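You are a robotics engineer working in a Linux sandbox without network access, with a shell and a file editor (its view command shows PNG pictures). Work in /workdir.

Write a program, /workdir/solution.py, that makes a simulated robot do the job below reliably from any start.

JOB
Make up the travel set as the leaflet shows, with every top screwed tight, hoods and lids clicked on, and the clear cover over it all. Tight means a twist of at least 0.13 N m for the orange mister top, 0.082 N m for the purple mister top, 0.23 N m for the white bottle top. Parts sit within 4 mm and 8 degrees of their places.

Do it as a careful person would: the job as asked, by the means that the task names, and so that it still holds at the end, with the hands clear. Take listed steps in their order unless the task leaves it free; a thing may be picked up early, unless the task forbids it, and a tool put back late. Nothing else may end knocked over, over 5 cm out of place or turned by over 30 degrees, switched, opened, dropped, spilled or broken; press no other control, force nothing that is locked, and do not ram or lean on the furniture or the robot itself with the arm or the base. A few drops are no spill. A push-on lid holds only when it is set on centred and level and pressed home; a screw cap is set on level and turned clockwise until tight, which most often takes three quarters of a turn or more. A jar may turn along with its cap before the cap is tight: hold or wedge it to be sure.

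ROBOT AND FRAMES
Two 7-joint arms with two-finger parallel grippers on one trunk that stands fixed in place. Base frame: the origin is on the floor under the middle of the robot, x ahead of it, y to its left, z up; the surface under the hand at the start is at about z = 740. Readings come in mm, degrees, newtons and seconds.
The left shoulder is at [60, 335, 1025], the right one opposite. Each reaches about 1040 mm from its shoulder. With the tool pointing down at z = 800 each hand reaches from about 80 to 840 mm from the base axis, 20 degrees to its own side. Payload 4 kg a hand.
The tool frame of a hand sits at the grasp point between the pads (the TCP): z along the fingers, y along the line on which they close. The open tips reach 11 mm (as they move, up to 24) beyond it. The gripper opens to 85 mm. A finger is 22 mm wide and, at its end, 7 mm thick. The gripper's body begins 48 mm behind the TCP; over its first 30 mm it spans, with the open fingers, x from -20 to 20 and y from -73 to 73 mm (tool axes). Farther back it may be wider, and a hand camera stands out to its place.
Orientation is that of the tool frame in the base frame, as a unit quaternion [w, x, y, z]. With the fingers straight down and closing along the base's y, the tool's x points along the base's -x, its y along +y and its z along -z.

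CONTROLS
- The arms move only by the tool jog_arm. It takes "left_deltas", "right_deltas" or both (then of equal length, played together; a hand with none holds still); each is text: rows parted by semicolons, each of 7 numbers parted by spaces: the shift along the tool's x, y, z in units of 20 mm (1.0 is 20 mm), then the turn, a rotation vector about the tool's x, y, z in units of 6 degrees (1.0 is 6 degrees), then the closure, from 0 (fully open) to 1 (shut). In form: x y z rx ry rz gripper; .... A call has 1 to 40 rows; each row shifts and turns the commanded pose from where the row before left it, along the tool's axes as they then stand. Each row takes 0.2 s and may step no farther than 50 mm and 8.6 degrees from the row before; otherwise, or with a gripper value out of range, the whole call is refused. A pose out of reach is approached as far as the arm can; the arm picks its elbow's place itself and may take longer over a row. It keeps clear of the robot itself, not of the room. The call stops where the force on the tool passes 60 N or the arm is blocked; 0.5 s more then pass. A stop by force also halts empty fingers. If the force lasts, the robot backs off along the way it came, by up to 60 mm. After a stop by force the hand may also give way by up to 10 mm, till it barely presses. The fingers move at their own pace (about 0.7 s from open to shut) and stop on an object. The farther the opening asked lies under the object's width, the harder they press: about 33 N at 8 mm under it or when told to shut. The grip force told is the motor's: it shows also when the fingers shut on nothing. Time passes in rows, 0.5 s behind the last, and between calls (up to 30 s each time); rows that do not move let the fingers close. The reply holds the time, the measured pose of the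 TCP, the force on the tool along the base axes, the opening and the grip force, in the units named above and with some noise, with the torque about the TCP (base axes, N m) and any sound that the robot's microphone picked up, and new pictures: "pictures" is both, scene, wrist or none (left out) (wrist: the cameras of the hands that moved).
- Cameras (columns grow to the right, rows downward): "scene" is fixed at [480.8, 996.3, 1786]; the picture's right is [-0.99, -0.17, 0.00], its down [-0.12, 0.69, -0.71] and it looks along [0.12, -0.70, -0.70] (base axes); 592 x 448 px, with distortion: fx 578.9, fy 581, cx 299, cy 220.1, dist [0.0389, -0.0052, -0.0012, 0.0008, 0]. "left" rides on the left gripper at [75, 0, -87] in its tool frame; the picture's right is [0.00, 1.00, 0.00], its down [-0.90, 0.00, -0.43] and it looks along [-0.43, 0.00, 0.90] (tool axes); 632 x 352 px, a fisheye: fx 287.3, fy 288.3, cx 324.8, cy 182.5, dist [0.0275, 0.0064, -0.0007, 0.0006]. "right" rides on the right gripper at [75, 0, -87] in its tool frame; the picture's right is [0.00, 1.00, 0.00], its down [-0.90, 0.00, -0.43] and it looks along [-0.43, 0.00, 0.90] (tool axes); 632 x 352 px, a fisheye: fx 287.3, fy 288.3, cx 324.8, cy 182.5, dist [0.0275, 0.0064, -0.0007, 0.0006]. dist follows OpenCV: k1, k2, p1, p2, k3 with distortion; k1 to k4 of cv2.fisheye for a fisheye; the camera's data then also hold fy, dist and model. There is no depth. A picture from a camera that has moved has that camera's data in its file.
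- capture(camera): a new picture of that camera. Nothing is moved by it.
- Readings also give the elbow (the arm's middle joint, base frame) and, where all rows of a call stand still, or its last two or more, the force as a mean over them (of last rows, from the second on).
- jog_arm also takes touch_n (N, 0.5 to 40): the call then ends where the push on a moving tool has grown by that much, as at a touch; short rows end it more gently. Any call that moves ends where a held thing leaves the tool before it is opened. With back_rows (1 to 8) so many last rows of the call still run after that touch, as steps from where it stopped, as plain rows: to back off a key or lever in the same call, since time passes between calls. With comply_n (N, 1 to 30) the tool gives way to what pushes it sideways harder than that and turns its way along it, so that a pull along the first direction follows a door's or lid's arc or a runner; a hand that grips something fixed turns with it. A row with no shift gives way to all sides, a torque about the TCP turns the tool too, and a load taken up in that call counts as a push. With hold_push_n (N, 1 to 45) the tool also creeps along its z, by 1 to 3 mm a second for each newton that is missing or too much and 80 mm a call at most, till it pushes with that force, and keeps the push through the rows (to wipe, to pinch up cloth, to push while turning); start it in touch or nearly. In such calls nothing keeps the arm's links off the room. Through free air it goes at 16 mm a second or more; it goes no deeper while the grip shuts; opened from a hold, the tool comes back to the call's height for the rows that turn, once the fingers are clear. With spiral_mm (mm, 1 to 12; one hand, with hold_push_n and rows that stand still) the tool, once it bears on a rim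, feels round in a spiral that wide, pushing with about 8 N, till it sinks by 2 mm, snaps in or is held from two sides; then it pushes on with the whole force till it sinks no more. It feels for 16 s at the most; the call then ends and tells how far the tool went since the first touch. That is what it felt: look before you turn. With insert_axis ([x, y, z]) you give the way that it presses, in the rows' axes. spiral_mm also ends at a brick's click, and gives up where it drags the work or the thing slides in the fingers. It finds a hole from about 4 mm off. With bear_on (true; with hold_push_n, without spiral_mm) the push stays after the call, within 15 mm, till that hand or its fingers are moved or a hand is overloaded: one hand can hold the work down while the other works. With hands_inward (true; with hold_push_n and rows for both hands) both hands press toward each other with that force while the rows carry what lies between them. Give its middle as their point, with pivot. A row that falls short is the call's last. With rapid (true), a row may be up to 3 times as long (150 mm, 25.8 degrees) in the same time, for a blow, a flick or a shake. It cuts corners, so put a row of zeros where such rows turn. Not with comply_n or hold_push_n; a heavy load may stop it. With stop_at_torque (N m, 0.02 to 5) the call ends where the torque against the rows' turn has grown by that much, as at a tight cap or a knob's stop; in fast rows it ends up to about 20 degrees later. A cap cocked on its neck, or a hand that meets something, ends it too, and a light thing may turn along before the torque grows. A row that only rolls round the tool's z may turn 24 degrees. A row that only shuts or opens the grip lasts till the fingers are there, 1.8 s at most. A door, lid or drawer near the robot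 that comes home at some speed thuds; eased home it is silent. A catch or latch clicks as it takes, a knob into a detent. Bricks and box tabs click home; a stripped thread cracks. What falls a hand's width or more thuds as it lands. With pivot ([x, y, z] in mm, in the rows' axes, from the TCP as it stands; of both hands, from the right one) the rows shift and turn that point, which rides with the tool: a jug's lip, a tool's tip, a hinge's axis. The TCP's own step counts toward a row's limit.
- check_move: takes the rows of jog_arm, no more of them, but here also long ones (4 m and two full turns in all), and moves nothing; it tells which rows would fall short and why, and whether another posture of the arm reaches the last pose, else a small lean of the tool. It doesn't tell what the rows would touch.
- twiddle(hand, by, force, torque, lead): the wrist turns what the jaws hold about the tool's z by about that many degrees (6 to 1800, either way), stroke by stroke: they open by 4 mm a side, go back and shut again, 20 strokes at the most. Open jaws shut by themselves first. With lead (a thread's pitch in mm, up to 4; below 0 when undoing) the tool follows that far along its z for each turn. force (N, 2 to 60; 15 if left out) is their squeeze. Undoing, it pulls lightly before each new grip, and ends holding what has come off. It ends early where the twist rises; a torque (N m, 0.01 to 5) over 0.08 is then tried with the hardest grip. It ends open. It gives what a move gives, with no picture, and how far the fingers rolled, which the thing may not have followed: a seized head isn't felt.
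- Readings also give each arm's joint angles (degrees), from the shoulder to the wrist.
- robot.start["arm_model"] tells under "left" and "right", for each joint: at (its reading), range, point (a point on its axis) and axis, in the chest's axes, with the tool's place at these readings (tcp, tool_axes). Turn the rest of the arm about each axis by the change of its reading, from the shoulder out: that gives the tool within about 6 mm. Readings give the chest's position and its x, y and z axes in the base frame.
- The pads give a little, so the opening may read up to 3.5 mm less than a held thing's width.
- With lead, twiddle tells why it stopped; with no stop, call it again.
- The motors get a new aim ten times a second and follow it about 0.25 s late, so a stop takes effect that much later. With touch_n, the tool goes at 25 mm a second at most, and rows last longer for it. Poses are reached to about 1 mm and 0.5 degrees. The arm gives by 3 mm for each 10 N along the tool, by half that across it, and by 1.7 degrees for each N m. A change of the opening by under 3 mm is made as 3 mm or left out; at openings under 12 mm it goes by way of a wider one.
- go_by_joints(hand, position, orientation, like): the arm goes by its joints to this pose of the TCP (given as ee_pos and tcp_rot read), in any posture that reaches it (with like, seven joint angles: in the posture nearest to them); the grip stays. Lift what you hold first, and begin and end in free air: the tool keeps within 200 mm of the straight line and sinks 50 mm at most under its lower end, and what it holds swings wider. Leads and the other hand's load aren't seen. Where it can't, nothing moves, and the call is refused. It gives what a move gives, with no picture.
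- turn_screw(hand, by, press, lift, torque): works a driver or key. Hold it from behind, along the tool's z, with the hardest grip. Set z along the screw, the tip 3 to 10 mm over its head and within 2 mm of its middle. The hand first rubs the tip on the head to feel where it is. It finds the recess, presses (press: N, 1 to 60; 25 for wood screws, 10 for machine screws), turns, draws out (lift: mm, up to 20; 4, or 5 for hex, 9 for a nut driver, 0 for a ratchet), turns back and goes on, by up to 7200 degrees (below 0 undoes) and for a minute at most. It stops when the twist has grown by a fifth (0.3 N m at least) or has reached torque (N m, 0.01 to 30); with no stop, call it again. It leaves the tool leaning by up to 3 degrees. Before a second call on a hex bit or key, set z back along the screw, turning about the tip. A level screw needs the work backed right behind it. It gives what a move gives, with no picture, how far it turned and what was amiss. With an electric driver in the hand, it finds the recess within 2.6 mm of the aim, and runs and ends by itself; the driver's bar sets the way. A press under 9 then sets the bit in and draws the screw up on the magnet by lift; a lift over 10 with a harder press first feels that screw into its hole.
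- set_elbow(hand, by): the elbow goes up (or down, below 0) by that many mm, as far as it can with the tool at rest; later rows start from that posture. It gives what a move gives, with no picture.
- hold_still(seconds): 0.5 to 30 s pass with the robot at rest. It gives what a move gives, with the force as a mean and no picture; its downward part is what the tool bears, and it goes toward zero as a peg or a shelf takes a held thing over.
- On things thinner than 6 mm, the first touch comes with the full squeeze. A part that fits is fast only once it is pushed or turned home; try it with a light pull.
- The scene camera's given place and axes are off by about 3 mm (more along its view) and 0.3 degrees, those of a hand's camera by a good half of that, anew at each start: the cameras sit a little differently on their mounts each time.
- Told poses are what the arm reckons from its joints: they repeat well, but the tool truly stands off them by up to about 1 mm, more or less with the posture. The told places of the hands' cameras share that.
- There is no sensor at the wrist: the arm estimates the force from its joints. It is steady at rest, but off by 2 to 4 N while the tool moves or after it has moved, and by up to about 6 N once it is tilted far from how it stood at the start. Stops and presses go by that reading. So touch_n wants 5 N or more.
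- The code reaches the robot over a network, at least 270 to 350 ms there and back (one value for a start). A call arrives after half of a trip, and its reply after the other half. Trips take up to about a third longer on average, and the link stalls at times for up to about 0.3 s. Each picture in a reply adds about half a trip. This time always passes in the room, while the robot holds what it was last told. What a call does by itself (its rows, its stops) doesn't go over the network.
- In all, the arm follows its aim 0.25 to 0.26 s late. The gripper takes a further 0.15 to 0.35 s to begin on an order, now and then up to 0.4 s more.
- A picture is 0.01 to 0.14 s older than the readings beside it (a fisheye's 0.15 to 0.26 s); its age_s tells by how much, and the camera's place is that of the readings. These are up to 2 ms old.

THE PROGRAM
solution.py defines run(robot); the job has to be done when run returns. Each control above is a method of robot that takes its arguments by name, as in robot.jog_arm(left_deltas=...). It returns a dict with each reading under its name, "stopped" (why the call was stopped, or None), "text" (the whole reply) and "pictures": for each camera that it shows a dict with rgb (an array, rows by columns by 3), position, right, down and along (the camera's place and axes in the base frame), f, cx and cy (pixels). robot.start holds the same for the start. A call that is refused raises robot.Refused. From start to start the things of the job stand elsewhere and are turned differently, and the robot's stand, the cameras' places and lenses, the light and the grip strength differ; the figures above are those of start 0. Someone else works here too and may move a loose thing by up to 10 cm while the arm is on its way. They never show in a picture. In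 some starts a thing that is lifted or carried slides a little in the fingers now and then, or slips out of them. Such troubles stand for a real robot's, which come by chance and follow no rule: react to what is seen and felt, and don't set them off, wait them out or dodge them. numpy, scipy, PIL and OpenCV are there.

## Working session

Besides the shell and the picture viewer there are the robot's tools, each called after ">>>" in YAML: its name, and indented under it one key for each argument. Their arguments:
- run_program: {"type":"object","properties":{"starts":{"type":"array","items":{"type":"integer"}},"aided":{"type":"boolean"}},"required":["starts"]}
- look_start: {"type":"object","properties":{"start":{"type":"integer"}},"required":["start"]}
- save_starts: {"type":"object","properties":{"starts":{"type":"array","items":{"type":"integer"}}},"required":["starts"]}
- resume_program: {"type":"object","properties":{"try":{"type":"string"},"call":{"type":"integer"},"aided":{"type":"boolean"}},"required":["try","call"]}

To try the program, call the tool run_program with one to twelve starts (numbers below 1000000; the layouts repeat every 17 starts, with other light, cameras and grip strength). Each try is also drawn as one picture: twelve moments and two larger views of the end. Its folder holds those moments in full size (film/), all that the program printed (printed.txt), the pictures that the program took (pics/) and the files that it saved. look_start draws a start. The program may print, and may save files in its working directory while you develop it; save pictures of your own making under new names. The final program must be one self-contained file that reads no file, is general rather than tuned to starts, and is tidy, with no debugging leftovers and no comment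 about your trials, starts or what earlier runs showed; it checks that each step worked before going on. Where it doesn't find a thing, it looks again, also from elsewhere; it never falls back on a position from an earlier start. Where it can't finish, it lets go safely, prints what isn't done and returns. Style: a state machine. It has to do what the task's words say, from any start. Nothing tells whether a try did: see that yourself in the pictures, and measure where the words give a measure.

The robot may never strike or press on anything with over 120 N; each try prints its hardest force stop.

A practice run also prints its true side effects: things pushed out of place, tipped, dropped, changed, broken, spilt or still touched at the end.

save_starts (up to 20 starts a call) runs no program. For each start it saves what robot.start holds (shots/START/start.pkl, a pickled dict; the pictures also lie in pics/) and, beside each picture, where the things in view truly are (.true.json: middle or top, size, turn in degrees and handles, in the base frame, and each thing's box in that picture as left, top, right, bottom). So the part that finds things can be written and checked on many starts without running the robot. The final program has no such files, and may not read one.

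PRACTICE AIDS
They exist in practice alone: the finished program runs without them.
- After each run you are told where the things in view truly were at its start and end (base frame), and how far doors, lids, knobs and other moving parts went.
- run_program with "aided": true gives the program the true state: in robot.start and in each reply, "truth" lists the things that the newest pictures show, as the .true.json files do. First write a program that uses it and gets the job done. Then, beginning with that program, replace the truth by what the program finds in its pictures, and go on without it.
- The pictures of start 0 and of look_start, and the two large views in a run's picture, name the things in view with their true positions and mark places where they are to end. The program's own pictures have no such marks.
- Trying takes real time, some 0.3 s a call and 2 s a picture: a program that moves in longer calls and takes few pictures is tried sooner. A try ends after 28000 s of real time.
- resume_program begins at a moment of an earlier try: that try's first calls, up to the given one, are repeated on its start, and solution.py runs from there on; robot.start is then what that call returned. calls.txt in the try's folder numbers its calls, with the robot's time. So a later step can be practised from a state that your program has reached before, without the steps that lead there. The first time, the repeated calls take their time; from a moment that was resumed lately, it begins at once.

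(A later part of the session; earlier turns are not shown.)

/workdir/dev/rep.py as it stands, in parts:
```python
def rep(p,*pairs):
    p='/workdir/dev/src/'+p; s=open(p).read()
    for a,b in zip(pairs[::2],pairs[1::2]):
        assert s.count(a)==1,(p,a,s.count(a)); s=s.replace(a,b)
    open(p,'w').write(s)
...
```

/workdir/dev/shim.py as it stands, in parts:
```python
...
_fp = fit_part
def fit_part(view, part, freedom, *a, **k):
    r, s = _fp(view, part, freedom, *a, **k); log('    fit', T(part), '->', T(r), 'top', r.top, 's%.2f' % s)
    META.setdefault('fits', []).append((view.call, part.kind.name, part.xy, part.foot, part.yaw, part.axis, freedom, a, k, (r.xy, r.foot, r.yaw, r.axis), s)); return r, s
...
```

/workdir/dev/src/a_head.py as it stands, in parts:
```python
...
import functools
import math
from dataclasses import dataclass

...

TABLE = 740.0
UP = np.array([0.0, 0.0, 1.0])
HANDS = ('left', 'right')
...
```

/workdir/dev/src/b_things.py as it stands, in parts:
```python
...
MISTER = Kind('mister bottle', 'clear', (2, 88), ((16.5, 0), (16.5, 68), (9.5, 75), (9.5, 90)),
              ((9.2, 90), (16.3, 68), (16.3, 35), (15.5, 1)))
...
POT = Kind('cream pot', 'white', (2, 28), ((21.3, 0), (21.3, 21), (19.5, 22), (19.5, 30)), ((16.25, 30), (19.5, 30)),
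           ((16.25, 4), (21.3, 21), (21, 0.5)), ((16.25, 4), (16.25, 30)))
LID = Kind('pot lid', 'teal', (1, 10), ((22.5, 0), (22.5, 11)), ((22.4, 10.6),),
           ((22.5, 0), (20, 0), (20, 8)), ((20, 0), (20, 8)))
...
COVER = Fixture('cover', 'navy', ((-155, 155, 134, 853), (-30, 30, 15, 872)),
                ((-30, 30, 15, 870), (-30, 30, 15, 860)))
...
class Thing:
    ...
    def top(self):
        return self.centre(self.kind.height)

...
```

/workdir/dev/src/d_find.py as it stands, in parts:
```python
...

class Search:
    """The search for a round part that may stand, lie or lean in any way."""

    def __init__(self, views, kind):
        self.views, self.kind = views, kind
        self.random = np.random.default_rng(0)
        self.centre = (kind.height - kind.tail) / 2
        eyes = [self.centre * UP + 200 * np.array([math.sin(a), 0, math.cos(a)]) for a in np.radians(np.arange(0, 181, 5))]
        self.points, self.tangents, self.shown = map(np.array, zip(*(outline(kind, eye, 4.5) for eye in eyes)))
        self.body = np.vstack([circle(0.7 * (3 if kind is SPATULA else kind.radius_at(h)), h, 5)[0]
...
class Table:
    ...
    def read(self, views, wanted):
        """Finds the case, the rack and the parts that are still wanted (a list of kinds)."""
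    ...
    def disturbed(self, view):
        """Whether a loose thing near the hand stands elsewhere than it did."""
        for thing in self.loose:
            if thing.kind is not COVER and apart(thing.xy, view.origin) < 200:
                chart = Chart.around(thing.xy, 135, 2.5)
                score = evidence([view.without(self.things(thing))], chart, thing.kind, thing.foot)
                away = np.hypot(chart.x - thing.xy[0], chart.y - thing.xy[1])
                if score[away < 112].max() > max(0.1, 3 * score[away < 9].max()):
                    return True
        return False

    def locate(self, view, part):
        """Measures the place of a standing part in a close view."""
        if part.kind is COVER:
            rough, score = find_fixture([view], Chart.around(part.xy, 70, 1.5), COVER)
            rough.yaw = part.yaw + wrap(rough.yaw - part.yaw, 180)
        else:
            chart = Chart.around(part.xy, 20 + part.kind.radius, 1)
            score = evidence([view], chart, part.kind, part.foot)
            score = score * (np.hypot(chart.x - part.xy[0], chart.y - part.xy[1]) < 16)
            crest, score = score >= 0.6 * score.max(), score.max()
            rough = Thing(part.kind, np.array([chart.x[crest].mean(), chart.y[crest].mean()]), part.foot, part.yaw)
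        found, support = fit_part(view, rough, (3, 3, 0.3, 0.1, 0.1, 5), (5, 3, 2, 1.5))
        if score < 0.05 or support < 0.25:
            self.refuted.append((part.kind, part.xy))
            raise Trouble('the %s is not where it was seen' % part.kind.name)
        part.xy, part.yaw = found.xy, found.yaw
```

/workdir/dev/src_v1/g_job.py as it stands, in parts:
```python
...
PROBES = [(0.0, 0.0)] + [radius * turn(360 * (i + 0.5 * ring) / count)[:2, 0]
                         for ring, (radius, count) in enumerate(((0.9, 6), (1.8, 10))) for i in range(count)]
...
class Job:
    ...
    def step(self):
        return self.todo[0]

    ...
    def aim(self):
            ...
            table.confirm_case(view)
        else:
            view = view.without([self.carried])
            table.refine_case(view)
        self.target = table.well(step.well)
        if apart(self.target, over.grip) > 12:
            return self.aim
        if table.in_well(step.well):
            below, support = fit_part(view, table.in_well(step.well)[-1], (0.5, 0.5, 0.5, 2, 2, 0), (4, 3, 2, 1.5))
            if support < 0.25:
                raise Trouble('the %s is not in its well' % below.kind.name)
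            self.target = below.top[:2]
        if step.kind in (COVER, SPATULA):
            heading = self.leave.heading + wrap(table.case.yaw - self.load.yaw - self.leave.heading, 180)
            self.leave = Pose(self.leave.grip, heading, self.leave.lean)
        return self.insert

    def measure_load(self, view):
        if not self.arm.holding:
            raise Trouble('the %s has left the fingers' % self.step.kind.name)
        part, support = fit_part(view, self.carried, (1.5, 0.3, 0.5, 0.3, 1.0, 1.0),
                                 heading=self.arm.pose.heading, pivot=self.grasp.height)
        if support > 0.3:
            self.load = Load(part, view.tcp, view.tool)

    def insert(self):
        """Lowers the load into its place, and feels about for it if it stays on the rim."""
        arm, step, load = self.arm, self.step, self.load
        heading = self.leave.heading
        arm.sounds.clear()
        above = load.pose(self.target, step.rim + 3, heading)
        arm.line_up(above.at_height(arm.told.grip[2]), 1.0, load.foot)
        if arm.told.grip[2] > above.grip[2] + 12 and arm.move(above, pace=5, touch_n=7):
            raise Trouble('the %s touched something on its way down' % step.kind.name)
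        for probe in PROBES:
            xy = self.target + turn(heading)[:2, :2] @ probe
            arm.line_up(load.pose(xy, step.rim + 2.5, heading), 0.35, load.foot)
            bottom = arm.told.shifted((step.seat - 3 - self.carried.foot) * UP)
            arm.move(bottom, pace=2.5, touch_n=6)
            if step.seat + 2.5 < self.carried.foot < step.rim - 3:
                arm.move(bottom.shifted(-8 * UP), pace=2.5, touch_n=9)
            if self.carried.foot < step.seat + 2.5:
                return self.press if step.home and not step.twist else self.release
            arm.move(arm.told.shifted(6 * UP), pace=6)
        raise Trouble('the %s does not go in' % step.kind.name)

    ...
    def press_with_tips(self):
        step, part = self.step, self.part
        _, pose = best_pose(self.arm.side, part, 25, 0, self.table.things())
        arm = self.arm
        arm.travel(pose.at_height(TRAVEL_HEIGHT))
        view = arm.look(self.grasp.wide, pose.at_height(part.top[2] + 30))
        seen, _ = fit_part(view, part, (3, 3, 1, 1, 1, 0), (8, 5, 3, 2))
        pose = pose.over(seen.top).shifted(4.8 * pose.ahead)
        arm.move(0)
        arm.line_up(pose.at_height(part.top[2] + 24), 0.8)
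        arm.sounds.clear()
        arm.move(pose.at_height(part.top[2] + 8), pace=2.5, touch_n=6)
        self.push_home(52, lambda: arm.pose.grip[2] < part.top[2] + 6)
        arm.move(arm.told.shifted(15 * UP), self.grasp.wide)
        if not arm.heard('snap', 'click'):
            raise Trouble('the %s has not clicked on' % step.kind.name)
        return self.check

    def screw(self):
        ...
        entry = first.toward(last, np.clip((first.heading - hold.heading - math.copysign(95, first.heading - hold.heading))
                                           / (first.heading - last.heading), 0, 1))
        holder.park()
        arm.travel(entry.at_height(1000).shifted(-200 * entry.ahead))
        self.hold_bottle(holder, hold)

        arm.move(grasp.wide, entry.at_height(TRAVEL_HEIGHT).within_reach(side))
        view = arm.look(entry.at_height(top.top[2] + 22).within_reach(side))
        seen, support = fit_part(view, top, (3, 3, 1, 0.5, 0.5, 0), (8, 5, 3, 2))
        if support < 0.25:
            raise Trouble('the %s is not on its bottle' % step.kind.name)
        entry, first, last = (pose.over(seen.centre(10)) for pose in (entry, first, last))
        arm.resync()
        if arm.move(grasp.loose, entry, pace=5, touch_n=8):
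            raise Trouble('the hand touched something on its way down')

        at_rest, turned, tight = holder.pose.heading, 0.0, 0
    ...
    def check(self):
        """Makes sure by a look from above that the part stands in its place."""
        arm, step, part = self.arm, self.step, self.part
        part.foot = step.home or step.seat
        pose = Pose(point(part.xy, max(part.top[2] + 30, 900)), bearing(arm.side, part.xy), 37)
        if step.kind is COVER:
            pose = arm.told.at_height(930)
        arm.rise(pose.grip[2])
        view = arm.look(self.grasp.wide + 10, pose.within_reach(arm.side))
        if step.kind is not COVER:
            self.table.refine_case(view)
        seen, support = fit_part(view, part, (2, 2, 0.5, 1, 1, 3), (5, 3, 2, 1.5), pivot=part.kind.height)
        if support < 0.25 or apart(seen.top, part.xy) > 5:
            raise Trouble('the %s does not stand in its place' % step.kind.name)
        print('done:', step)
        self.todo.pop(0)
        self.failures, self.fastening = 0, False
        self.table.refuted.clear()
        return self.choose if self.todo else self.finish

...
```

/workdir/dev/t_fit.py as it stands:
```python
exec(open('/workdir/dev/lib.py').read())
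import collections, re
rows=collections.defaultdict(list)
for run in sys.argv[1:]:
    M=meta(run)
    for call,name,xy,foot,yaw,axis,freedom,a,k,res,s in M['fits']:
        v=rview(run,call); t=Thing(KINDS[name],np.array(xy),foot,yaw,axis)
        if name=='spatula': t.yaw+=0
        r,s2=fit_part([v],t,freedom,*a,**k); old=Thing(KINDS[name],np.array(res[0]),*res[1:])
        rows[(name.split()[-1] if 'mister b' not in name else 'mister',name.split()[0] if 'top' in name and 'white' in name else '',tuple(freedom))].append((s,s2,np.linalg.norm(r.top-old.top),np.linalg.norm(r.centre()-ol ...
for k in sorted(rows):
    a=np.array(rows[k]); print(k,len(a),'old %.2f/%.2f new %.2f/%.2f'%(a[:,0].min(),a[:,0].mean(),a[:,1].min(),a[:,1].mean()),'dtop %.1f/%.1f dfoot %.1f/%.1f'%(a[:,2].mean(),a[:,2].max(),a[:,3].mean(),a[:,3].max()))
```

```bash
cd /workdir/dev; cat > p.py <<'EOF'
exec(open('/workdir/dev/rep.py').read())
rep('a_head.py','TABLE = 740.0\n','TABLE, TABLE_EDGE = 740.0, 495.0\n')
rep('d_find.py',"""                away = np.hypot(chart.x - thing.xy[0], chart.y - thing.xy[1])
""","""                score[chart.x < TABLE_EDGE + 8] = 0
                away = np.hypot(chart.x - thing.xy[0], chart.y - thing.xy[1])
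""","""        found, support = fit_part(view, rough, (3, 3, 0.3, 0.1, 0.1, 5), (5, 3, 2, 1.5))
""","""        guesses = [replace(rough, xy=rough.xy + 2.5 * np.array(shift)) for shift in itertools.product((0, -1, 1), repeat=2)]
        found, support = best_fit([view], guesses, (3, 3, 0.3, 0.1, 0.1, 5), (4, 3, 2, 1.5))
""","""class Search:
""","""def best_fit(views, guesses, *arguments, **options):
    return max((fit_part(views, guess, *arguments, **options) for guess in guesses), key=lambda fit: fit[1])


class Search:
""")
rep('a_head.py','import math\nfrom dataclasses import dataclass','import itertools\nimport math\nfrom dataclasses import dataclass, replace')
rep('g_job.py','fit_part(view, table.in_well','fit_part([view], table.in_well','fit_part(view, self.carried','fit_part([view], self.carried','seen, _ = fit_part(view,','seen, _ = fit_part([view],','fit_part(view, top','fit_part([view], top','fit_part(view, part, (2','fit_part([view], part, (2',
"            self.target = below.top[:2]\n","            if below.kind is not MISTER:\n                self.target = below.top[:2]\n",
"        for probe in PROBES:\n","        for probe in PROBES[:7] if step.kind in (POT, LID, COVER) else PROBES:\n")
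s=open('shim.py').read()
s=s.replace("""def fit_part(view, part, freedom, *a, **k):
    r, s = _fp(view, part, freedom, *a, **k); log""","""def best_fit(views, guesses, *a, **k):
    g = max(guesses, key=lambda g: _fp(views, g, *a, **k)[1]); return fit_part(views, g, *a, **k)
def fit_part(views, part, freedom, *a, **k):
    r, s = _fp(views, part, freedom, *a, **k); view = views[0]; log""")
open('shim.py','w').write(s)
EOF
python p.py; python t_fit.py 036_start2 036_start4 | grep -E "lid|spat"; python mk.py
```

```text
('lid', '', (1.5, 0.3, 0.5, 0.3, 1.0, 1.0)) 2 old 0.75/0.76 new 0.75/0.75 dtop 0.1/0.1 dfoot 0.1/0.1
('lid', '', (2, 2, 0.5, 1, 1, 3)) 2 old 0.71/0.73 new 0.73/0.75 dtop 0.0/0.1 dfoot 0.0/0.1
('lid', '', (3, 3, 0.3, 0.1, 0.1, 5)) 2 old 0.76/0.77 new 0.77/0.77 dtop 0.0/0.0 dfoot 0.0/0.0
('spatula', '', (1.5, 0.3, 0.5, 0.3, 1.0, 1.0)) 1 old 0.19/0.19 new 0.57/0.57 dtop 0.2/0.2 dfoot 0.4/0.4
('spatula', '', (2, 2, 0.5, 1, 1, 3)) 1 old 0.66/0.66 new 0.66/0.66 dtop 0.0/0.0 dfoot 0.0/0.0
('spatula', '', (3, 3, 0.3, 0.1, 0.1, 5)) 1 old 0.79/0.79 new 0.62/0.62 dtop 1.2/1.2 dfoot 1.2/1.2
```

>>> run_program:
  starts: [5,6,7,8,9,10,11,12,13,14,15,16]
  aided: true

```text
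start 5: the program ran to its end; ended at 2017 s after 791 calls; force stops 0; side effects: none; picture: runs/038_start5/film.png
truly, at the start (base frame, mm): travel case middle [729.0, 42.0, 755.0], turned -96.0 degrees; mister bottle middle [610.0, -110.0, 785.0], turned -82.0 degrees; mister bottle middle [651.0, -228.0, 785.0], turned -65.0 degrees; green squeeze bottle middle [595.0, 80.0, 783.0], turned -96.0 degrees; yellow squeeze bottle middle [537.0, -98.0, 783.0], turned -124.0 degrees; pink squeeze bottle middle [569.0, -9.0, 783.0], turned -59.0 degrees; cream pot middle [536.0, 197.0, 755.0], turned -78.0 degrees; cream pot middle [603.0, 144.0, 755.0], turned -105.0 degrees; travel funnel middle [567.0, 276.0, 767.0], turned -86.0 degrees; dropper middle [751.0, -391.0, 788.0], turned -79.0 degrees; cream spatula middle [742.0, -342.0, 785.0], turned -79.0 degrees; case cover middle [667.0, 423.0, 806.0], turned 2.0 degrees; orange mister top middle [729.0, -278.0, 803.0], turned -79.0 degrees; orange mister hood middle [566.0, -297.0, 752.0], turned -107.0 degrees; purple mister top middle [718.0, -224.0, 803.0], turned -79.0 degrees; purple mister hood middle [635.0, -391.0, 752.0], turned -106.0 degrees
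truly, at the end (base frame, mm): travel case middle [731.0, 41.0, 755.0], turned -96.0 degrees; mister bottle middle [775.0, 157.0, 793.0], turned -77.0 degrees; mister bottle middle [769.0, 98.0, 793.0], turned -32.0 degrees; green squeeze bottle middle [762.0, 38.0, 791.0], turned -96.0 degrees; yellow squeeze bottle middle [757.0, -22.0, 791.0], turned -123.0 degrees; pink squeeze bottle middle [750.0, -82.0, 791.0], turned -94.0 degrees; cream pot middle [705.0, 90.0, 773.0], turned -68.0 degrees; cream pot middle [713.0, 156.0, 773.0], turned -101.0 degrees; travel funnel middle [699.0, 22.0, 785.0], turned -113.0 degrees; dropper middle [692.0, -36.0, 790.0], turned -49.0 degrees; cream spatula middle [687.0, -80.0, 787.0], turned -96.0 degrees; case cover middle [731.0, 40.0, 827.0], turned -96.0 degrees; orange mister top middle [775.0, 157.0, 809.0], turned -143.0 degrees; orange mister hood middle [775.0, 157.0, 854.0], turned -69.0 degrees; purple mister top middle [769.0, 98.0, 809.0], turned -163.0 degrees; purple mister hood middle [769.0, 98.0, 854.0], turned -69.0 degrees
left | 0 | cpu 60 |  196 !! TROUBLE screw the orange mister top does not get tight |  387 !! TROUBLE approach the white bottle top is not where it was seen

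start 6: the program ran to its end; ended at 1756 s after 690 calls; force stops 0; side effects: none; picture: runs/038_start6/film.png
truly, at the start (base frame, mm): travel case middle [703.0, 32.0, 755.0], turned -85.0 degrees; mister bottle middle [657.0, -184.0, 785.0], turned -106.0 degrees; mister bottle middle [641.0, -245.0, 785.0], turned -122.0 degrees; green squeeze bottle middle [567.0, 25.0, 783.0], turned -100.0 degrees; yellow squeeze bottle middle [573.0, -126.0, 783.0], turned -60.0 degrees; pink squeeze bottle middle [521.0, -55.0, 783.0], turned -86.0 degrees; cream pot middle [549.0, 203.0, 755.0], turned -125.0 degrees; cream pot middle [581.0, 116.0, 755.0], turned -85.0 degrees; travel funnel middle [577.0, 276.0, 767.0], turned -83.0 degrees; dropper middle [724.0, -354.0, 788.0], turned -92.0 degrees; cream spatula middle [726.0, -304.0, 785.0], turned -92.0 degrees; case cover middle [673.0, 421.0, 806.0], turned -11.0 degrees; orange mister top middle [728.0, -239.0, 803.0], turned -92.0 degrees; orange mister hood middle [658.0, -298.0, 752.0], turned -79.0 degrees; purple mister top middle [730.0, -184.0, 803.0], turned -92.0 degrees; purple mister hood middle [542.0, -343.0, 752.0], turned -107.0 degrees
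truly, at the end (base frame, mm): travel case middle [707.0, 34.0, 755.0], turned -85.0 degrees; mister bottle middle [728.0, 156.0, 793.0], turned -91.0 degrees; mister bottle middle [733.0, 96.0, 793.0], turned -97.0 degrees; green squeeze bottle middle [737.0, 36.0, 791.0], turned -112.0 degrees; yellow squeeze bottle middle [743.0, -23.0, 791.0], turned -67.0 degrees; pink squeeze bottle middle [749.0, -83.0, 791.0], turned -111.0 degrees; cream pot middle [672.0, 77.0, 773.0], turned -140.0 degrees; cream pot middle [666.0, 143.0, 773.0], turned -80.0 degrees; travel funnel middle [677.0, 10.0, 785.0], turned -101.0 degrees; dropper middle [684.0, -49.0, 790.0], turned -66.0 degrees; cream spatula middle [687.0, -94.0, 787.0], turned -85.0 degrees; case cover middle [707.0, 33.0, 827.0], turned -85.0 degrees; orange mister top middle [728.0, 156.0, 809.0], turned -172.0 degrees; orange mister hood middle [728.0, 156.0, 854.0], turned -44.0 degrees; purple mister top middle [733.0, 96.0, 809.0], turned -160.0 degrees; purple mister hood middle [733.0, 96.0, 854.0], turned -72.0 degrees
left | 0 | cpu 49

start 7: the program ran to its end; ended at 1838 s after 698 calls; force stops 0; side effects: none; picture: runs/038_start7/film.png
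truly, at the start (base frame, mm): travel case middle [737.0, 54.0, 755.0], turned -99.0 degrees; mister bottle middle [609.0, -157.0, 785.0], turned -94.0 degrees; mister bottle middle [626.0, -222.0, 785.0], turned -108.0 degrees; green squeeze bottle middle [598.0, 34.0, 783.0], turned -109.0 degrees; yellow squeeze bottle middle [550.0, -133.0, 783.0], turned -98.0 degrees; pink squeeze bottle middle [598.0, -47.0, 783.0], turned -108.0 degrees; cream pot middle [531.0, 190.0, 755.0], turned -97.0 degrees; cream pot middle [590.0, 100.0, 755.0], turned -82.0 degrees; travel funnel middle [543.0, 252.0, 767.0], turned -90.0 degrees; dropper middle [757.0, -338.0, 788.0], turned -74.0 degrees; cream spatula middle [744.0, -290.0, 785.0], turned -74.0 degrees; case cover middle [790.0, 397.0, 806.0], turned -1.0 degrees; orange mister top middle [726.0, -227.0, 803.0], turned -74.0 degrees; orange mister hood middle [634.0, -284.0, 752.0], turned -100.0 degrees; purple mister top middle [712.0, -174.0, 803.0], turned -74.0 degrees; purple mister hood middle [748.0, -397.0, 752.0], turned -92.0 degrees
truly, at the end (base frame, mm): travel case middle [741.0, 57.0, 755.0], turned -99.0 degrees; mister bottle middle [790.0, 170.0, 793.0], turned -108.0 degrees; mister bottle middle [782.0, 111.0, 793.0], turned -97.0 degrees; green squeeze bottle middle [772.0, 51.0, 791.0], turned -131.0 degrees; yellow squeeze bottle middle [763.0, -8.0, 791.0], turned -126.0 degrees; pink squeeze bottle middle [753.0, -67.0, 791.0], turned -103.0 degrees; cream pot middle [718.0, 107.0, 773.0], turned -107.0 degrees; cream pot middle [728.0, 173.0, 773.0], turned -71.0 degrees; travel funnel middle [707.0, 40.0, 785.0], turned -104.0 degrees; dropper middle [698.0, -18.0, 790.0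], turned -48.0 degrees; cream spatula middle [691.0, -62.0, 787.0], turned -99.0 degrees; case cover middle [741.0, 58.0, 827.0], turned -99.0 degrees; orange mister top middle [790.0, 170.0, 809.0], turned -174.0 degrees; orange mister hood middle [790.0, 170.0, 854.0], turned -64.0 degrees; purple mister top middle [782.0, 111.0, 809.0], turned -175.0 degrees; purple mister hood middle [782.0, 111.0, 854.0], turned -78.0 degrees
left | 0 | cpu 54 |  438 !! TROUBLE approach the white bottle top is not where it was seen

start 8: the program ran to its end; ended at 1700 s after 686 calls; force stops 0; side effects: none; picture: runs/038_start8/film.png
truly, at the start (base frame, mm): travel case middle [673.0, 38.0, 755.0], turned -91.0 degrees; mister bottle middle [674.0, -182.0, 785.0], turned -86.0 degrees; mister bottle middle [640.0, -252.0, 785.0], turned -88.0 degrees; green squeeze bottle middle [562.0, 24.0, 783.0], turned -96.0 degrees; yellow squeeze bottle middle [528.0, -110.0, 783.0], turned -79.0 degrees; pink squeeze bottle middle [558.0, -42.0, 783.0], turned -100.0 degrees; cream pot middle [561.0, 195.0, 755.0], turned -93.0 degrees; cream pot middle [531.0, 113.0, 755.0], turned -107.0 degrees; travel funnel middle [542.0, 279.0, 767.0], turned -81.0 degrees; dropper middle [760.0, -351.0, 788.0], turned -115.0 degrees; cream spatula middle [781.0, -305.0, 785.0], turned -115.0 degrees; case cover middle [743.0, 418.0, 806.0], turned -2.0 degrees; orange mister top middle [808.0, -246.0, 803.0], turned -115.0 degrees; orange mister hood middle [676.0, -304.0, 752.0], turned -70.0 degrees; purple mister top middle [831.0, -196.0, 803.0], turned -115.0 degrees; purple mister hood middle [654.0, -385.0, 752.0], turned -98.0 degrees
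truly, at the end (base frame, mm): travel case middle [674.0, 45.0, 755.0], turned -90.0 degrees; mister bottle middle [707.0, 165.0, 793.0], turned -68.0 degrees; mister bottle middle [705.0, 105.0, 793.0], turned -59.0 degrees; green squeeze bottle middle [705.0, 44.0, 791.0], turned -60.0 degrees; yellow squeeze bottle middle [705.0, -15.0, 791.0], turned -65.0 degrees; pink squeeze bottle middle [705.0, -75.0, 791.0], turned -93.0 degrees; cream pot middle [645.0, 157.0, 773.0], turned -94.0 degrees; cream pot middle [643.0, 92.0, 773.0], turned -114.0 degrees; travel funnel middle [643.0, 24.0, 785.0], turned -99.0 degrees; dropper middle [643.0, -34.0, 790.0], turned -86.0 degrees; cream spatula middle [642.0, -80.0, 787.0], turned -92.0 degrees; case cover middle [674.0, 45.0, 827.0], turned -91.0 degrees; orange mister top middle [707.0, 165.0, 809.0], turned 179.0 degrees; orange mister hood middle [707.0, 165.0, 854.0], turned -35.0 degrees; purple mister top middle [705.0, 105.0, 809.0], turned -177.0 degrees; purple mister hood middle [705.0, 105.0, 854.0], turned -59.0 degrees
left | 0 | cpu 48

start 9: the program ran to its end; ended at 1782 s after 699 calls; force stops 0; side effects: none; picture: runs/038_start9/film.png
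truly, at the start (base frame, mm): travel case middle [668.0, 26.0, 755.0], turned -91.0 degrees; mister bottle middle [646.0, -170.0, 785.0], turned -99.0 degrees; mister bottle middle [616.0, -245.0, 785.0], turned -86.0 degrees; green squeeze bottle middle [558.0, 48.0, 783.0], turned -82.0 degrees; yellow squeeze bottle middle [532.0, -99.0, 783.0], turned -85.0 degrees; pink squeeze bottle middle [559.0, -31.0, 783.0], turned -91.0 degrees; cream pot middle [550.0, 185.0, 755.0], turned -72.0 degrees; cream pot middle [539.0, 109.0, 755.0], turned -99.0 degrees; travel funnel middle [565.0, 286.0, 767.0], turned -87.0 degrees; dropper middle [764.0, -387.0, 788.0], turned -80.0 degrees; cream spatula middle [756.0, -337.0, 785.0], turned -80.0 degrees; case cover middle [777.0, 405.0, 806.0], turned 8.0 degrees; orange mister top middle [745.0, -273.0, 803.0], turned -80.0 degrees; orange mister hood middle [661.0, -281.0, 752.0], turned -84.0 degrees; purple mister top middle [735.0, -219.0, 803.0], turned -80.0 degrees; purple mister hood middle [645.0, -357.0, 752.0], turned -89.0 degrees
truly, at the end (base frame, mm): travel case middle [671.0, 29.0, 755.0], turned -90.0 degrees; mister bottle middle [702.0, 148.0, 793.0], turned -74.0 degrees; mister bottle middle [702.0, 88.0, 793.0], turned -61.0 degrees; green squeeze bottle middle [702.0, 28.0, 791.0], turned -98.0 degrees; yellow squeeze bottle middle [702.0, -31.0, 791.0], turned -69.0 degrees; pink squeeze bottle middle [701.0, -91.0, 791.0], turned -117.0 degrees; cream pot middle [641.0, 142.0, 773.0], turned -74.0 degrees; cream pot middle [639.0, 74.0, 773.0], turned -99.0 degrees; travel funnel middle [640.0, 7.0, 785.0], turned -111.0 degrees; dropper middle [639.0, -50.0, 790.0], turned -50.0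 degrees; cream spatula middle [640.0, -96.0, 787.0], turned -90.0 degrees; case cover middle [670.0, 28.0, 827.0], turned -90.0 degrees; orange mister top middle [702.0, 148.0, 809.0], turned -138.0 degrees; orange mister hood middle [702.0, 148.0, 854.0], turned -108.0 degrees; purple mister top middle [702.0, 88.0, 809.0], turned -145.0 degrees; purple mister hood middle [702.0, 88.0, 854.0], turned -52.0 degrees
left | 0 | cpu 61 |  344 !! TROUBLE screw it found no way there; nothing moved |  387 !! TROUBLE approach the white bottle top is not where it was seen

start 10: the program ran to its end; ended at 1734 s after 717 calls; force stops 0; side effects: none; picture: runs/038_start10/film.png
truly, at the start (base frame, mm): travel case middle [708.0, 54.0, 755.0], turned -77.0 degrees; mister bottle middle [626.0, -175.0, 785.0], turned -73.0 degrees; mister bottle middle [632.0, -254.0, 785.0], turned -110.0 degrees; green squeeze bottle middle [530.0, 40.0, 783.0], turned -91.0 degrees; yellow squeeze bottle middle [537.0, -133.0, 783.0], turned -80.0 degrees; pink squeeze bottle middle [562.0, -36.0, 783.0], turned -100.0 degrees; cream pot middle [538.0, 190.0, 755.0], turned -87.0 degrees; cream pot middle [560.0, 112.0, 755.0], turned -85.0 degrees; travel funnel middle [583.0, 296.0, 767.0], turned -92.0 degrees; dropper middle [832.0, -332.0, 788.0], turned -59.0 degrees; cream spatula middle [806.0, -289.0, 785.0], turned -59.0 degrees; case cover middle [701.0, 440.0, 806.0], turned 2.0 degrees; orange mister top middle [773.0, -234.0, 803.0], turned -59.0 degrees; orange mister hood middle [607.0, -306.0, 752.0], turned -115.0 degrees; purple mister top middle [745.0, -186.0, 803.0], turned -59.0 degrees; purple mister hood middle [609.0, -348.0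, 752.0], turned -91.0 degrees
truly, at the end (base frame, mm): travel case middle [710.0, 54.0, 755.0], turned -77.0 degrees; mister bottle middle [715.0, 178.0, 793.0], turned -54.0 degrees; mister bottle middle [727.0, 120.0, 793.0], turned -84.0 degrees; green squeeze bottle middle [739.0, 60.0, 791.0], turned -104.0 degrees; yellow squeeze bottle middle [754.0, 3.0, 791.0], turned -83.0 degrees; pink squeeze bottle middle [766.0, -57.0, 791.0], turned -114.0 degrees; cream pot middle [669.0, 93.0, 773.0], turned -101.0 degrees; cream pot middle [655.0, 157.0, 773.0], turned -75.0 degrees; travel funnel middle [684.0, 26.0, 785.0], turned -122.0 degrees; dropper middle [697.0, -31.0, 790.0], turned -26.0 degrees; cream spatula middle [707.0, -75.0, 787.0], turned -77.0 degrees; case cover middle [710.0, 53.0, 827.0], turned -77.0 degrees; orange mister top middle [715.0, 178.0, 809.0], turned -155.0 degrees; orange mister hood middle [715.0, 178.0, 854.0], turned -62.0 degrees; purple mister top middle [727.0, 120.0, 809.0], turned -127.0 degrees; purple mister hood middle [727.0, 120.0, 854.0], turned -47.0 degrees
left | 0 | cpu 47

start 11: the program ran to its end; ended at 1834 s after 712 calls; force stops 0; side effects: none; picture: runs/038_start11/film.png
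truly, at the start (base frame, mm): travel case middle [730.0, 60.0, 755.0], turned -92.0 degrees; mister bottle middle [676.0, -160.0, 785.0], turned -80.0 degrees; mister bottle middle [684.0, -258.0, 785.0], turned -89.0 degrees; green squeeze bottle middle [612.0, 65.0, 783.0], turned -89.0 degrees; yellow squeeze bottle middle [566.0, -129.0, 783.0], turned -84.0 degrees; pink squeeze bottle middle [610.0, -36.0, 783.0], turned -120.0 degrees; cream pot middle [556.0, 213.0, 755.0], turned -97.0 degrees; cream pot middle [576.0, 137.0, 755.0], turned -104.0 degrees; travel funnel middle [550.0, 279.0, 767.0], turned -83.0 degrees; dropper middle [743.0, -348.0, 788.0], turned -95.0 degrees; cream spatula middle [747.0, -298.0, 785.0], turned -95.0 degrees; case cover middle [741.0, 446.0, 806.0], turned -6.0 degrees; orange mister top middle [753.0, -233.0, 803.0], turned -95.0 degrees; orange mister hood middle [555.0, -205.0, 752.0], turned -110.0 degrees; purple mister top middle [757.0, -179.0, 803.0], turned -95.0 degrees; purple mister hood middle [683.0, -395.0, 752.0], turned -54.0 degrees
truly, at the end (base frame, mm): travel case middle [733.0, 57.0, 755.0], turned -92.0 degrees; mister bottle middle [767.0, 176.0, 793.0], turned -76.0 degrees; mister bottle middle [766.0, 117.0, 793.0], turned -61.0 degrees; green squeeze bottle middle [764.0, 56.0, 791.0], turned -88.0 degrees; yellow squeeze bottle middle [761.0, -4.0, 791.0], turned -73.0 degrees; pink squeeze bottle middle [761.0, -63.0, 791.0], turned -119.0 degrees; cream pot middle [703.0, 104.0, 773.0], turned -104.0 degrees; cream pot middle [705.0, 170.0, 773.0], turned -97.0 degrees; travel funnel middle [702.0, 36.0, 785.0], turned -100.0 degrees; dropper middle [698.0, -24.0, 791.0], turned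 -68.0 degrees; cream spatula middle [698.0, -67.0, 787.0], turned -92.0 degrees; case cover middle [732.0, 57.0, 827.0], turned -92.0 degrees; orange mister top middle [767.0, 176.0, 809.0], turned -177.0 degrees; orange mister hood middle [767.0, 176.0, 854.0], turned -75.0 degrees; purple mister top middle [766.0, 117.0, 809.0], turned -163.0 degrees; purple mister hood middle [766.0, 117.0, 854.0], turned -15.0 degrees
left | 0 | cpu 53 |  157 !! TROUBLE screw it found no way there; nothing moved

start 12: the program ran to its end; ended at 1823 s after 713 calls; force stops 0; side effects: none; picture: runs/038_start12/film.png
truly, at the start (base frame, mm): travel case middle [722.0, 63.0, 755.0], turned -92.0 degrees; mister bottle middle [741.0, -138.0, 785.0], turned -103.0 degrees; mister bottle middle [606.0, -211.0, 785.0], turned -88.0 degrees; green squeeze bottle middle [612.0, 36.0, 783.0], turned -84.0 degrees; yellow squeeze bottle middle [542.0, -94.0, 783.0], turned -107.0 degrees; pink squeeze bottle middle [601.0, -49.0, 783.0], turned -102.0 degrees; cream pot middle [560.0, 212.0, 755.0], turned -102.0 degrees; cream pot middle [600.0, 125.0, 755.0], turned -58.0 degrees; travel funnel middle [531.0, 300.0, 767.0], turned -89.0 degrees; dropper middle [741.0, -383.0, 788.0], turned -106.0 degrees; cream spatula middle [755.0, -335.0, 785.0], turned -106.0 degrees; case cover middle [668.0, 426.0, 806.0], turned -6.0 degrees; orange mister top middle [773.0, -273.0, 803.0], turned -106.0 degrees; orange mister hood middle [678.0, -291.0, 752.0], turned -77.0 degrees; purple mister top middle [788.0, -220.0, 803.0], turned -106.0 degrees; purple mister hood middle [653.0, -337.0, 752.0], turned -117.0 degrees
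truly, at the end (base frame, mm): travel case middle [725.0, 64.0, 755.0], turned -92.0 degrees; mister bottle middle [761.0, 182.0, 793.0], turned -79.0 degrees; mister bottle middle [759.0, 123.0, 793.0], turned -41.0 degrees; green squeeze bottle middle [756.0, 62.0, 791.0], turned -124.0 degrees; yellow squeeze bottle middle [754.0, 3.0, 791.0], turned -92.0 degrees; pink squeeze bottle middle [751.0, -57.0, 791.0], turned -97.0 degrees; cream pot middle [696.0, 112.0, 773.0], turned -90.0 degrees; cream pot middle [698.0, 178.0, 773.0], turned -50.0 degrees; travel funnel middle [693.0, 44.0, 785.0], turned -110.0 degrees; dropper middle [692.0, -15.0, 790.0], turned -75.0 degrees; cream spatula middle [689.0, -59.0, 787.0], turned -92.0 degrees; case cover middle [726.0, 63.0, 827.0], turned -92.0 degrees; orange mister top middle [761.0, 182.0, 809.0], turned -163.0 degrees; orange mister hood middle [761.0, 182.0, 854.0], turned -44.0 degrees; purple mister top middle [759.0, 123.0, 809.0], turned -176.0 degrees; purple mister hood middle [759.0, 123.0, 854.0], turned -84.0 degrees
left | 0 | cpu 46

start 13: the program ran to its end; ended at 1707 s after 667 calls; force stops 0; side effects: none; picture: runs/038_start13/film.png
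truly, at the start (base frame, mm): travel case middle [710.0, 42.0, 755.0], turned -75.0 degrees; mister bottle middle [642.0, -174.0, 785.0], turned -86.0 degrees; mister bottle middle [643.0, -240.0, 785.0], turned -93.0 degrees; green squeeze bottle middle [561.0, 42.0, 783.0], turned -89.0 degrees; yellow squeeze bottle middle [543.0, -118.0, 783.0], turned -118.0 degrees; pink squeeze bottle middle [563.0, -44.0, 783.0], turned -80.0 degrees; cream pot middle [544.0, 194.0, 755.0], turned -95.0 degrees; cream pot middle [528.0, 113.0, 755.0], turned -87.0 degrees; travel funnel middle [535.0, 274.0, 767.0], turned -75.0 degrees; dropper middle [773.0, -374.0, 788.0], turned -69.0 degrees; cream spatula middle [755.0, -328.0, 785.0], turned -69.0 degrees; case cover middle [742.0, 388.0, 806.0], turned 1.0 degrees; orange mister top middle [731.0, -267.0, 803.0], turned -69.0 degrees; orange mister hood middle [626.0, -296.0, 752.0], turned -97.0 degrees; purple mister top middle [712.0, -216.0, 803.0], turned -69.0 degrees; purple mister hood middle [562.0, -390.0, 752.0], turned -84.0 degrees
truly, at the end (base frame, mm): travel case middle [711.0, 42.0, 755.0], turned -75.0 degrees; mister bottle middle [711.0, 166.0, 793.0], turned -58.0 degrees; mister bottle middle [726.0, 109.0, 793.0], turned -86.0 degrees; green squeeze bottle middle [741.0, 49.0, 791.0], turned -80.0 degrees; yellow squeeze bottle middle [757.0, -9.0, 791.0], turned -120.0 degrees; pink squeeze bottle middle [773.0, -66.0, 791.0], turned -105.0 degrees; cream pot middle [652.0, 143.0, 773.0], turned -97.0 degrees; cream pot middle [670.0, 80.0, 773.0], turned -84.0 degrees; travel funnel middle [688.0, 13.0, 785.0], turned -95.0 degrees; dropper middle [703.0, -43.0, 790.0], turned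 -41.0 degrees; cream spatula middle [713.0, -87.0, 787.0], turned -74.0 degrees; case cover middle [712.0, 42.0, 827.0], turned -75.0 degrees; orange mister top middle [711.0, 166.0, 809.0], turned -142.0 degrees; orange mister hood middle [711.0, 166.0, 854.0], turned -64.0 degrees; purple mister top middle [726.0, 109.0, 809.0], turned -153.0 degrees; purple mister hood middle [726.0, 109.0, 854.0], turned -43.0 degrees
left | 0 | cpu 47

start 14: the program ran to its end; ended at 1746 s after 682 calls; force stops 0; side effects: none; picture: runs/038_start14/film.png
truly, at the start (base frame, mm): travel case middle [681.0, 53.0, 755.0], turned -89.0 degrees; mister bottle middle [649.0, -171.0, 785.0], turned -71.0 degrees; mister bottle middle [723.0, -252.0, 785.0], turned -100.0 degrees; green squeeze bottle middle [565.0, 64.0, 783.0], turned -92.0 degrees; yellow squeeze bottle middle [522.0, -127.0, 783.0], turned -94.0 degrees; pink squeeze bottle middle [563.0, -8.0, 783.0], turned -78.0 degrees; cream pot middle [565.0, 208.0, 755.0], turned -96.0 degrees; cream pot middle [543.0, 127.0, 755.0], turned -95.0 degrees; travel funnel middle [549.0, 277.0, 767.0], turned -83.0 degrees; dropper middle [813.0, -360.0, 788.0], turned -104.0 degrees; cream spatula middle [825.0, -311.0, 785.0], turned -104.0 degrees; case cover middle [673.0, 409.0, 806.0], turned -4.0 degrees; orange mister top middle [842.0, -248.0, 803.0], turned -104.0 degrees; orange mister hood middle [607.0, -297.0, 752.0], turned -89.0 degrees; purple mister top middle [855.0, -195.0, 803.0], turned -104.0 degrees; purple mister hood middle [749.0, -395.0, 752.0], turned -64.0 degrees
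truly, at the end (base frame, mm): travel case middle [681.0, 52.0, 755.0], turned -88.0 degrees; mister bottle middle [707.0, 174.0, 793.0], turned -79.0 degrees; mister bottle middle [710.0, 113.0, 793.0], turned -76.0 degrees; green squeeze bottle middle [712.0, 53.0, 791.0], turned -63.0 degrees; yellow squeeze bottle middle [715.0, -6.0, 791.0], turned -85.0 degrees; pink squeeze bottle middle [717.0, -67.0, 791.0], turned -114.0 degrees; cream pot middle [647.0, 163.0, 773.0], turned -81.0 degrees; cream pot middle [649.0, 97.0, 773.0], turned -94.0 degrees; travel funnel middle [652.0, 29.0, 785.0], turned -128.0 degrees; dropper middle [654.0, -28.0, 790.0], turned -75.0 degrees; cream spatula middle [654.0, -73.0, 787.0], turned -87.0 degrees; case cover middle [681.0, 52.0, 827.0], turned -88.0 degrees; orange mister top middle [707.0, 174.0, 809.0], turned 162.0 degrees; orange mister hood middle [707.0, 174.0, 854.0], turned -54.0 degrees; purple mister top middle [710.0, 113.0, 809.0], turned -175.0 degrees; purple mister hood middle [710.0, 113.0, 854.0], turned -24.0 degrees
left | 0 | cpu 47

start 15: the program ran to its end; ended at 1863 s after 708 calls; force stops 0; side effects: none; picture: runs/038_start15/film.png
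truly, at the start (base frame, mm): travel case middle [733.0, 24.0, 755.0], turned -91.0 degrees; mister bottle middle [621.0, -185.0, 785.0], turned -86.0 degrees; mister bottle middle [638.0, -258.0, 785.0], turned -89.0 degrees; green squeeze bottle middle [549.0, 34.0, 783.0], turned -94.0 degrees; yellow squeeze bottle middle [557.0, -133.0, 783.0], turned -55.0 degrees; pink squeeze bottle middle [620.0, 11.0, 783.0], turned -100.0 degrees; cream pot middle [598.0, 182.0, 755.0], turned -83.0 degrees; cream pot middle [610.0, 108.0, 755.0], turned -94.0 degrees; travel funnel middle [545.0, 265.0, 767.0], turned -128.0 degrees; dropper middle [712.0, -379.0, 788.0], turned -119.0 degrees; cream spatula middle [736.0, -335.0, 785.0], turned -119.0 degrees; case cover middle [713.0, 425.0, 806.0], turned 3.0 degrees; orange mister top middle [767.0, -278.0, 803.0], turned -119.0 degrees; orange mister hood middle [578.0, -293.0, 752.0], turned -89.0 degrees; purple mister top middle [793.0, -230.0, 803.0], turned -119.0 degrees; purple mister hood middle [560.0, -378.0, 752.0], turned -83.0 degrees
truly, at the end (base frame, mm): travel case middle [736.0, 26.0, 755.0], turned -91.0 degrees; mister bottle middle [769.0, 145.0, 793.0], turned -69.0 degrees; mister bottle middle [768.0, 85.0, 793.0], turned -66.0 degrees; green squeeze bottle middle [767.0, 25.0, 791.0], turned -98.0 degrees; yellow squeeze bottle middle [765.0, -34.0, 791.0], turned -28.0 degrees; pink squeeze bottle middle [765.0, -94.0, 791.0], turned -122.0 degrees; cream pot middle [706.0, 73.0, 773.0], turned -105.0 degrees; cream pot middle [707.0, 139.0, 773.0], turned -90.0 degrees; travel funnel middle [705.0, 4.0, 785.0], turned -146.0 degrees; dropper middle [705.0, -51.0, 791.0], turned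 -92.0 degrees; cream spatula middle [736.0, -335.0, 785.0], turned -119.0 degrees; case cover middle [713.0, 425.0, 806.0], turned 3.0 degrees; orange mister top middle [769.0, 145.0, 809.0], turned 171.0 degrees; orange mister hood middle [769.0, 145.0, 854.0], turned -68.0 degrees; purple mister top middle [768.0, 85.0, 809.0], turned 174.0 degrees; purple mister hood middle [768.0, 85.0, 854.0], turned -47.0 degrees
left | 3 | cpu 51 |  637 !! TROUBLE check the dropper does not stand in its place |  653 !! TROUBLE check the dropper does not stand in its place |  671 !! TROUBLE survey the case is not to be seen |  686 !! TROUBLE survey the case is not to be seen |  702 !! TROUBLE check the dropper does not stand in its place

start 16: the program ran to its end; ended at 1889 s after 767 calls; force stops 0; side effects: none; picture: runs/038_start16/film.png
truly, at the start (base frame, mm): travel case middle [723.0, 38.0, 755.0], turned -86.0 degrees; mister bottle middle [659.0, -161.0, 785.0], turned -85.0 degrees; mister bottle middle [654.0, -216.0, 785.0], turned -80.0 degrees; green squeeze bottle middle [551.0, 42.0, 783.0], turned -109.0 degrees; yellow squeeze bottle middle [552.0, -118.0, 783.0], turned -111.0 degrees; pink squeeze bottle middle [526.0, -30.0, 783.0], turned -77.0 degrees; cream pot middle [548.0, 188.0, 755.0], turned -74.0 degrees; cream pot middle [557.0, 112.0, 755.0], turned -111.0 degrees; travel funnel middle [548.0, 297.0, 767.0], turned -77.0 degrees; dropper middle [806.0, -379.0, 788.0], turned -62.0 degrees; cream spatula middle [783.0, -335.0, 785.0], turned -62.0 degrees; case cover middle [698.0, 420.0, 806.0], turned 1.0 degrees; orange mister top middle [752.0, -277.0, 803.0], turned -62.0 degrees; orange mister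 hood middle [647.0, -272.0, 752.0], turned -108.0 degrees; purple mister top middle [726.0, -229.0, 803.0], turned -62.0 degrees; purple mister hood middle [646.0, -333.0, 752.0], turned -96.0 degrees
truly, at the end (base frame, mm): travel case middle [725.0, 38.0, 755.0], turned -85.0 degrees; mister bottle middle [746.0, 159.0, 793.0], turned -43.0 degrees; mister bottle middle [752.0, 100.0, 793.0], turned -60.0 degrees; green squeeze bottle middle [756.0, 40.0, 791.0], turned -141.0 degrees; yellow squeeze bottle middle [761.0, -20.0, 791.0], turned -119.0 degrees; pink squeeze bottle middle [767.0, -79.0, 791.0], turned -112.0 degrees; cream pot middle [691.0, 80.0, 773.0], turned -87.0 degrees; cream pot middle [684.0, 147.0, 773.0], turned -103.0 degrees; travel funnel middle [697.0, 14.0, 785.0], turned -107.0 degrees; dropper middle [702.0, -45.0, 790.0], turned -34.0 degrees; cream spatula middle [706.0, -90.0, 787.0], turned -85.0 degrees; case cover middle [725.0, 37.0, 827.0], turned -85.0 degrees; orange mister top middle [746.0, 159.0, 809.0], turned -144.0 degrees; orange mister hood middle [746.0, 159.0, 854.0], turned -76.0 degrees; purple mister top middle [752.0, 100.0, 809.0], turned -127.0 degrees; purple mister hood middle [752.0, 100.0, 854.0], turned -64.0 degrees
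left | 0 | cpu 51 |  639 !! TROUBLE approach the pot lid is not where it was seen
```

```bash
cd /workdir; cp -r dev/src dev/src_v2; for s in 5 6 7 8 9 10 11 12 13 14 15 16; do echo -n "$s: "; python dev/stat.py 038_start$s | head -5 | cut -c1-260; done; cat dev/stat.py
```

```text
5: 038_start5 SURVEY= mist1=1 mist2=1 gree3=1 yell4=1 pink5=1 oran1=2 [or=760: 0.23 0.22 0.32 SURVEY= [or=38: 0.40 0.40 purp2=6 [pu=455: -0.07 0.31 0.33 oran1=1 purp2=1 SURVEY= whit3=2 [wh=450: 0.00 0.36 0.56 whit4=1 [wh=480: 0.05 0.38 0.47 whit5=1 [wh=468: 0.10 
6: 038_start6 SURVEY= mist1=1 mist2=1 gree3=1 yell4=1 pink5=1 oran1=3 [or=522: 0.19 0.43 0.49 purp2=1 [pu=455: -0.07 0.37 0.47 oran1=1 purp2=1 whit3=1 [wh=455: -0.01 0.62 0.49 whit4=1 [wh=455: 0.09 0.48 0.48 whit5=1 [wh=488: 0.21 0.65 0.62 crea6=1 crea7=1 pot 6=1
7: 038_start7 SURVEY= mist1=1 mist2=2 gree3=1 yell4=1 pink5=1 oran1=1 [or=488: 0.21 0.48 0.54 purp2=1 [pu=455: 0.05 0.34 0.50 oran1=1 purp2=1 whit3=1 [wh=488: 0.15 0.57 0.49 whit4=1 [wh=468: -0.04 0.36 0.49 SURVEY= whit5=1 [wh=450: 0.00 0.37 0.59 crea6=1 crea7=1 
8: 038_start8 SURVEY= mist1=1 mist2=1 gree3=1 yell4=1 pink5=1 oran1=3 [or=475: -0.03 0.42 0.40 purp2=1 [pu=468: 0.00 0.34 0.45 oran1=1 purp2=1 whit3=1 [wh=495: 0.25 0.64 0.60 whit4=7 [wh=450: 0.05 0.38 0.60 whit5=1 [wh=475: 0.00 0.60 0.69 crea6=1 crea7=1 pot 6=1 
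9: 038_start9 SURVEY= mist1=1 mist2=1 gree3=1 yell4=1 pink5=1 oran1=1 [or=450: 0.03 0.29 0.50 purp2=1 [pu=468: 0.15 0.65 0.79 oran1=1 purp2=1 whit3=1 [wh=495: 0.24 0.79 0.75 SURVEY= [wh=45: 0.64 0.63 SURVEY= whit4=1 [wh=475: 0.11 0.75 0.58 whit5=1 [wh=475: 0.01 0
10: 038_start10 SURVEY= mist1=1 mist2=1 gree3=1 yell4=1 pink5=1 oran1=2 [or=472: 0.09 0.42 0.61 purp2=2 [pu=468: 0.04 0.49 0.43 oran1=1 purp2=1 whit3=1 [wh=472: 0.17 0.69 0.60 whit4=7 [wh=455: 0.03 0.38 0.45 whit5=1 [wh=495: 0.14 0.74 0.64 crea6=1 crea7=1 pot 6=1 
11: 038_start11 SURVEY= mist1=1 mist2=1 gree3=1 yell4=1 pink5=1 oran1=7 [or= SURVEY= [or=490: 0.10 0.40 0.57 purp2=1 [pu=480: 0.13 0.58 0.48 oran1=1 purp2=1 whit3=1 [wh=455: -0.04 0.48 0.62 whit4=1 [wh=455: 0.08 0.60 0.71 whit5=1 [wh=488: 0.15 0.73 0.96 crea6=1 cr
12: 038_start12 SURVEY= mist1=1 mist2=1 gree3=1 yell4=1 pink5=1 oran1=6 [or=488: 0.21 0.36 0.45 purp2=1 [pu=480: 0.12 0.56 0.47 oran1=1 purp2=1 whit3=1 [wh=525: 0.23 0.41 0.47 whit4=1 [wh=562: 0.22 0.37 0.37 whit5=1 [wh=488: 0.11 0.75 0.52 crea6=1 crea7=1 pot 6=1 
13: 038_start13 SURVEY= mist1=1 mist2=1 gree3=1 yell4=1 pink5=1 oran1=1 [or=472: 0.04 0.50 0.55 purp2=1 [pu=468: 0.12 0.51 0.47 oran1=1 purp2=1 whit3=1 [wh=460: 0.17 0.61 0.47 whit4=1 [wh=455: 0.04 0.65 0.41 whit5=1 [wh=495: 0.19 0.49 0.54 crea6=1 crea7=1 pot 6=1 
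14: 038_start14 SURVEY= mist1=1 mist2=1 gree3=1 yell4=1 pink5=1 oran1=1 [or=495: 0.24 0.34 0.30 purp2=4 [pu=488: 0.06 0.68 0.52 oran1=1 purp2=1 whit3=1 [wh=480: 0.16 0.58 0.58 whit4=1 [wh=468: -0.02 0.43 0.60 whit5=1 [wh=495: 0.18 0.54 0.42 crea6=1 crea7=1 pot 6=1
15: 038_start15 SURVEY= mist1=1 mist2=1 gree3=1 yell4=1 pink5=1 oran1=1 [or=488: 0.06 0.33 0.31 purp2=3 [pu=450: 0.00 0.42 0.49 oran1=1 purp2=1 whit3=1 [wh=455: -0.14 0.40 0.44 whit4=1 [wh=455: -0.04 0.33 0.39 whit5=3 [wh=455: -0.04 0.73 0.71 crea6=1 crea7=1 pot 6
16: 038_start16 SURVEY= mist1=1 mist2=1 gree3=1 yell4=1 pink5=1 oran1=3 [or=480: 0.19 0.69 0.49 purp2=9 [pu=480: 0.20 0.50 0.54 oran1=1 purp2=1 whit3=1 [wh=450: -0.04 0.34 0.99 whit4=3 [wh=480: 0.06 0.95 0.80 whit5=1 [wh=490: -0.00 0.42 0.31 crea6=1 crea7=1 pot 6=
import re,sys,glob
for d in sorted(glob.glob('/workdir/runs/%s*'%sys.argv[1]),key=lambda d:int(d.split('start')[1])):
    L=open(d+'/log.txt').read().split('\n'); out=[]; cur=None; tm={}; t0=0; st=None
    for l in L:
        m=re.search(r'== (\w+) (.*)',l)
        if m:
            st=m.group(1)
            if st=='insert': cur=[m.group(2)[:4]+m.group(2)[-1],0]; out.append(cur)
            if st=='screw': cur=['['+m.group(2)[:2],'']; out.append(cur)
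            if st in('press_with_tips','set_down','inspect','survey'): out.append([st.upper()[:7],''])
        m=re.search(r' (\d+)s \[',l)
        if m: tm[st]=tm.get(st,0)+int(m.group(1))-t0; t0=int(m.group(1))
        if st=='insert' and "'touch_n': 6" in l: cur[1]+=1
        m=re.search(r'stroke (\d+) twist (\S+)',l)
        if m and cur: cur[1]=' '.join((cur[1].split()[1:]+[m.group(2)])[-3:]); cur[1]=m.group(1)+': '+cur[1]
    print(d.split('/')[-1],' '.join('%s=%s'%tuple(o) for o in out))
    if len(sys.argv)>2: print('   ',tm)
```

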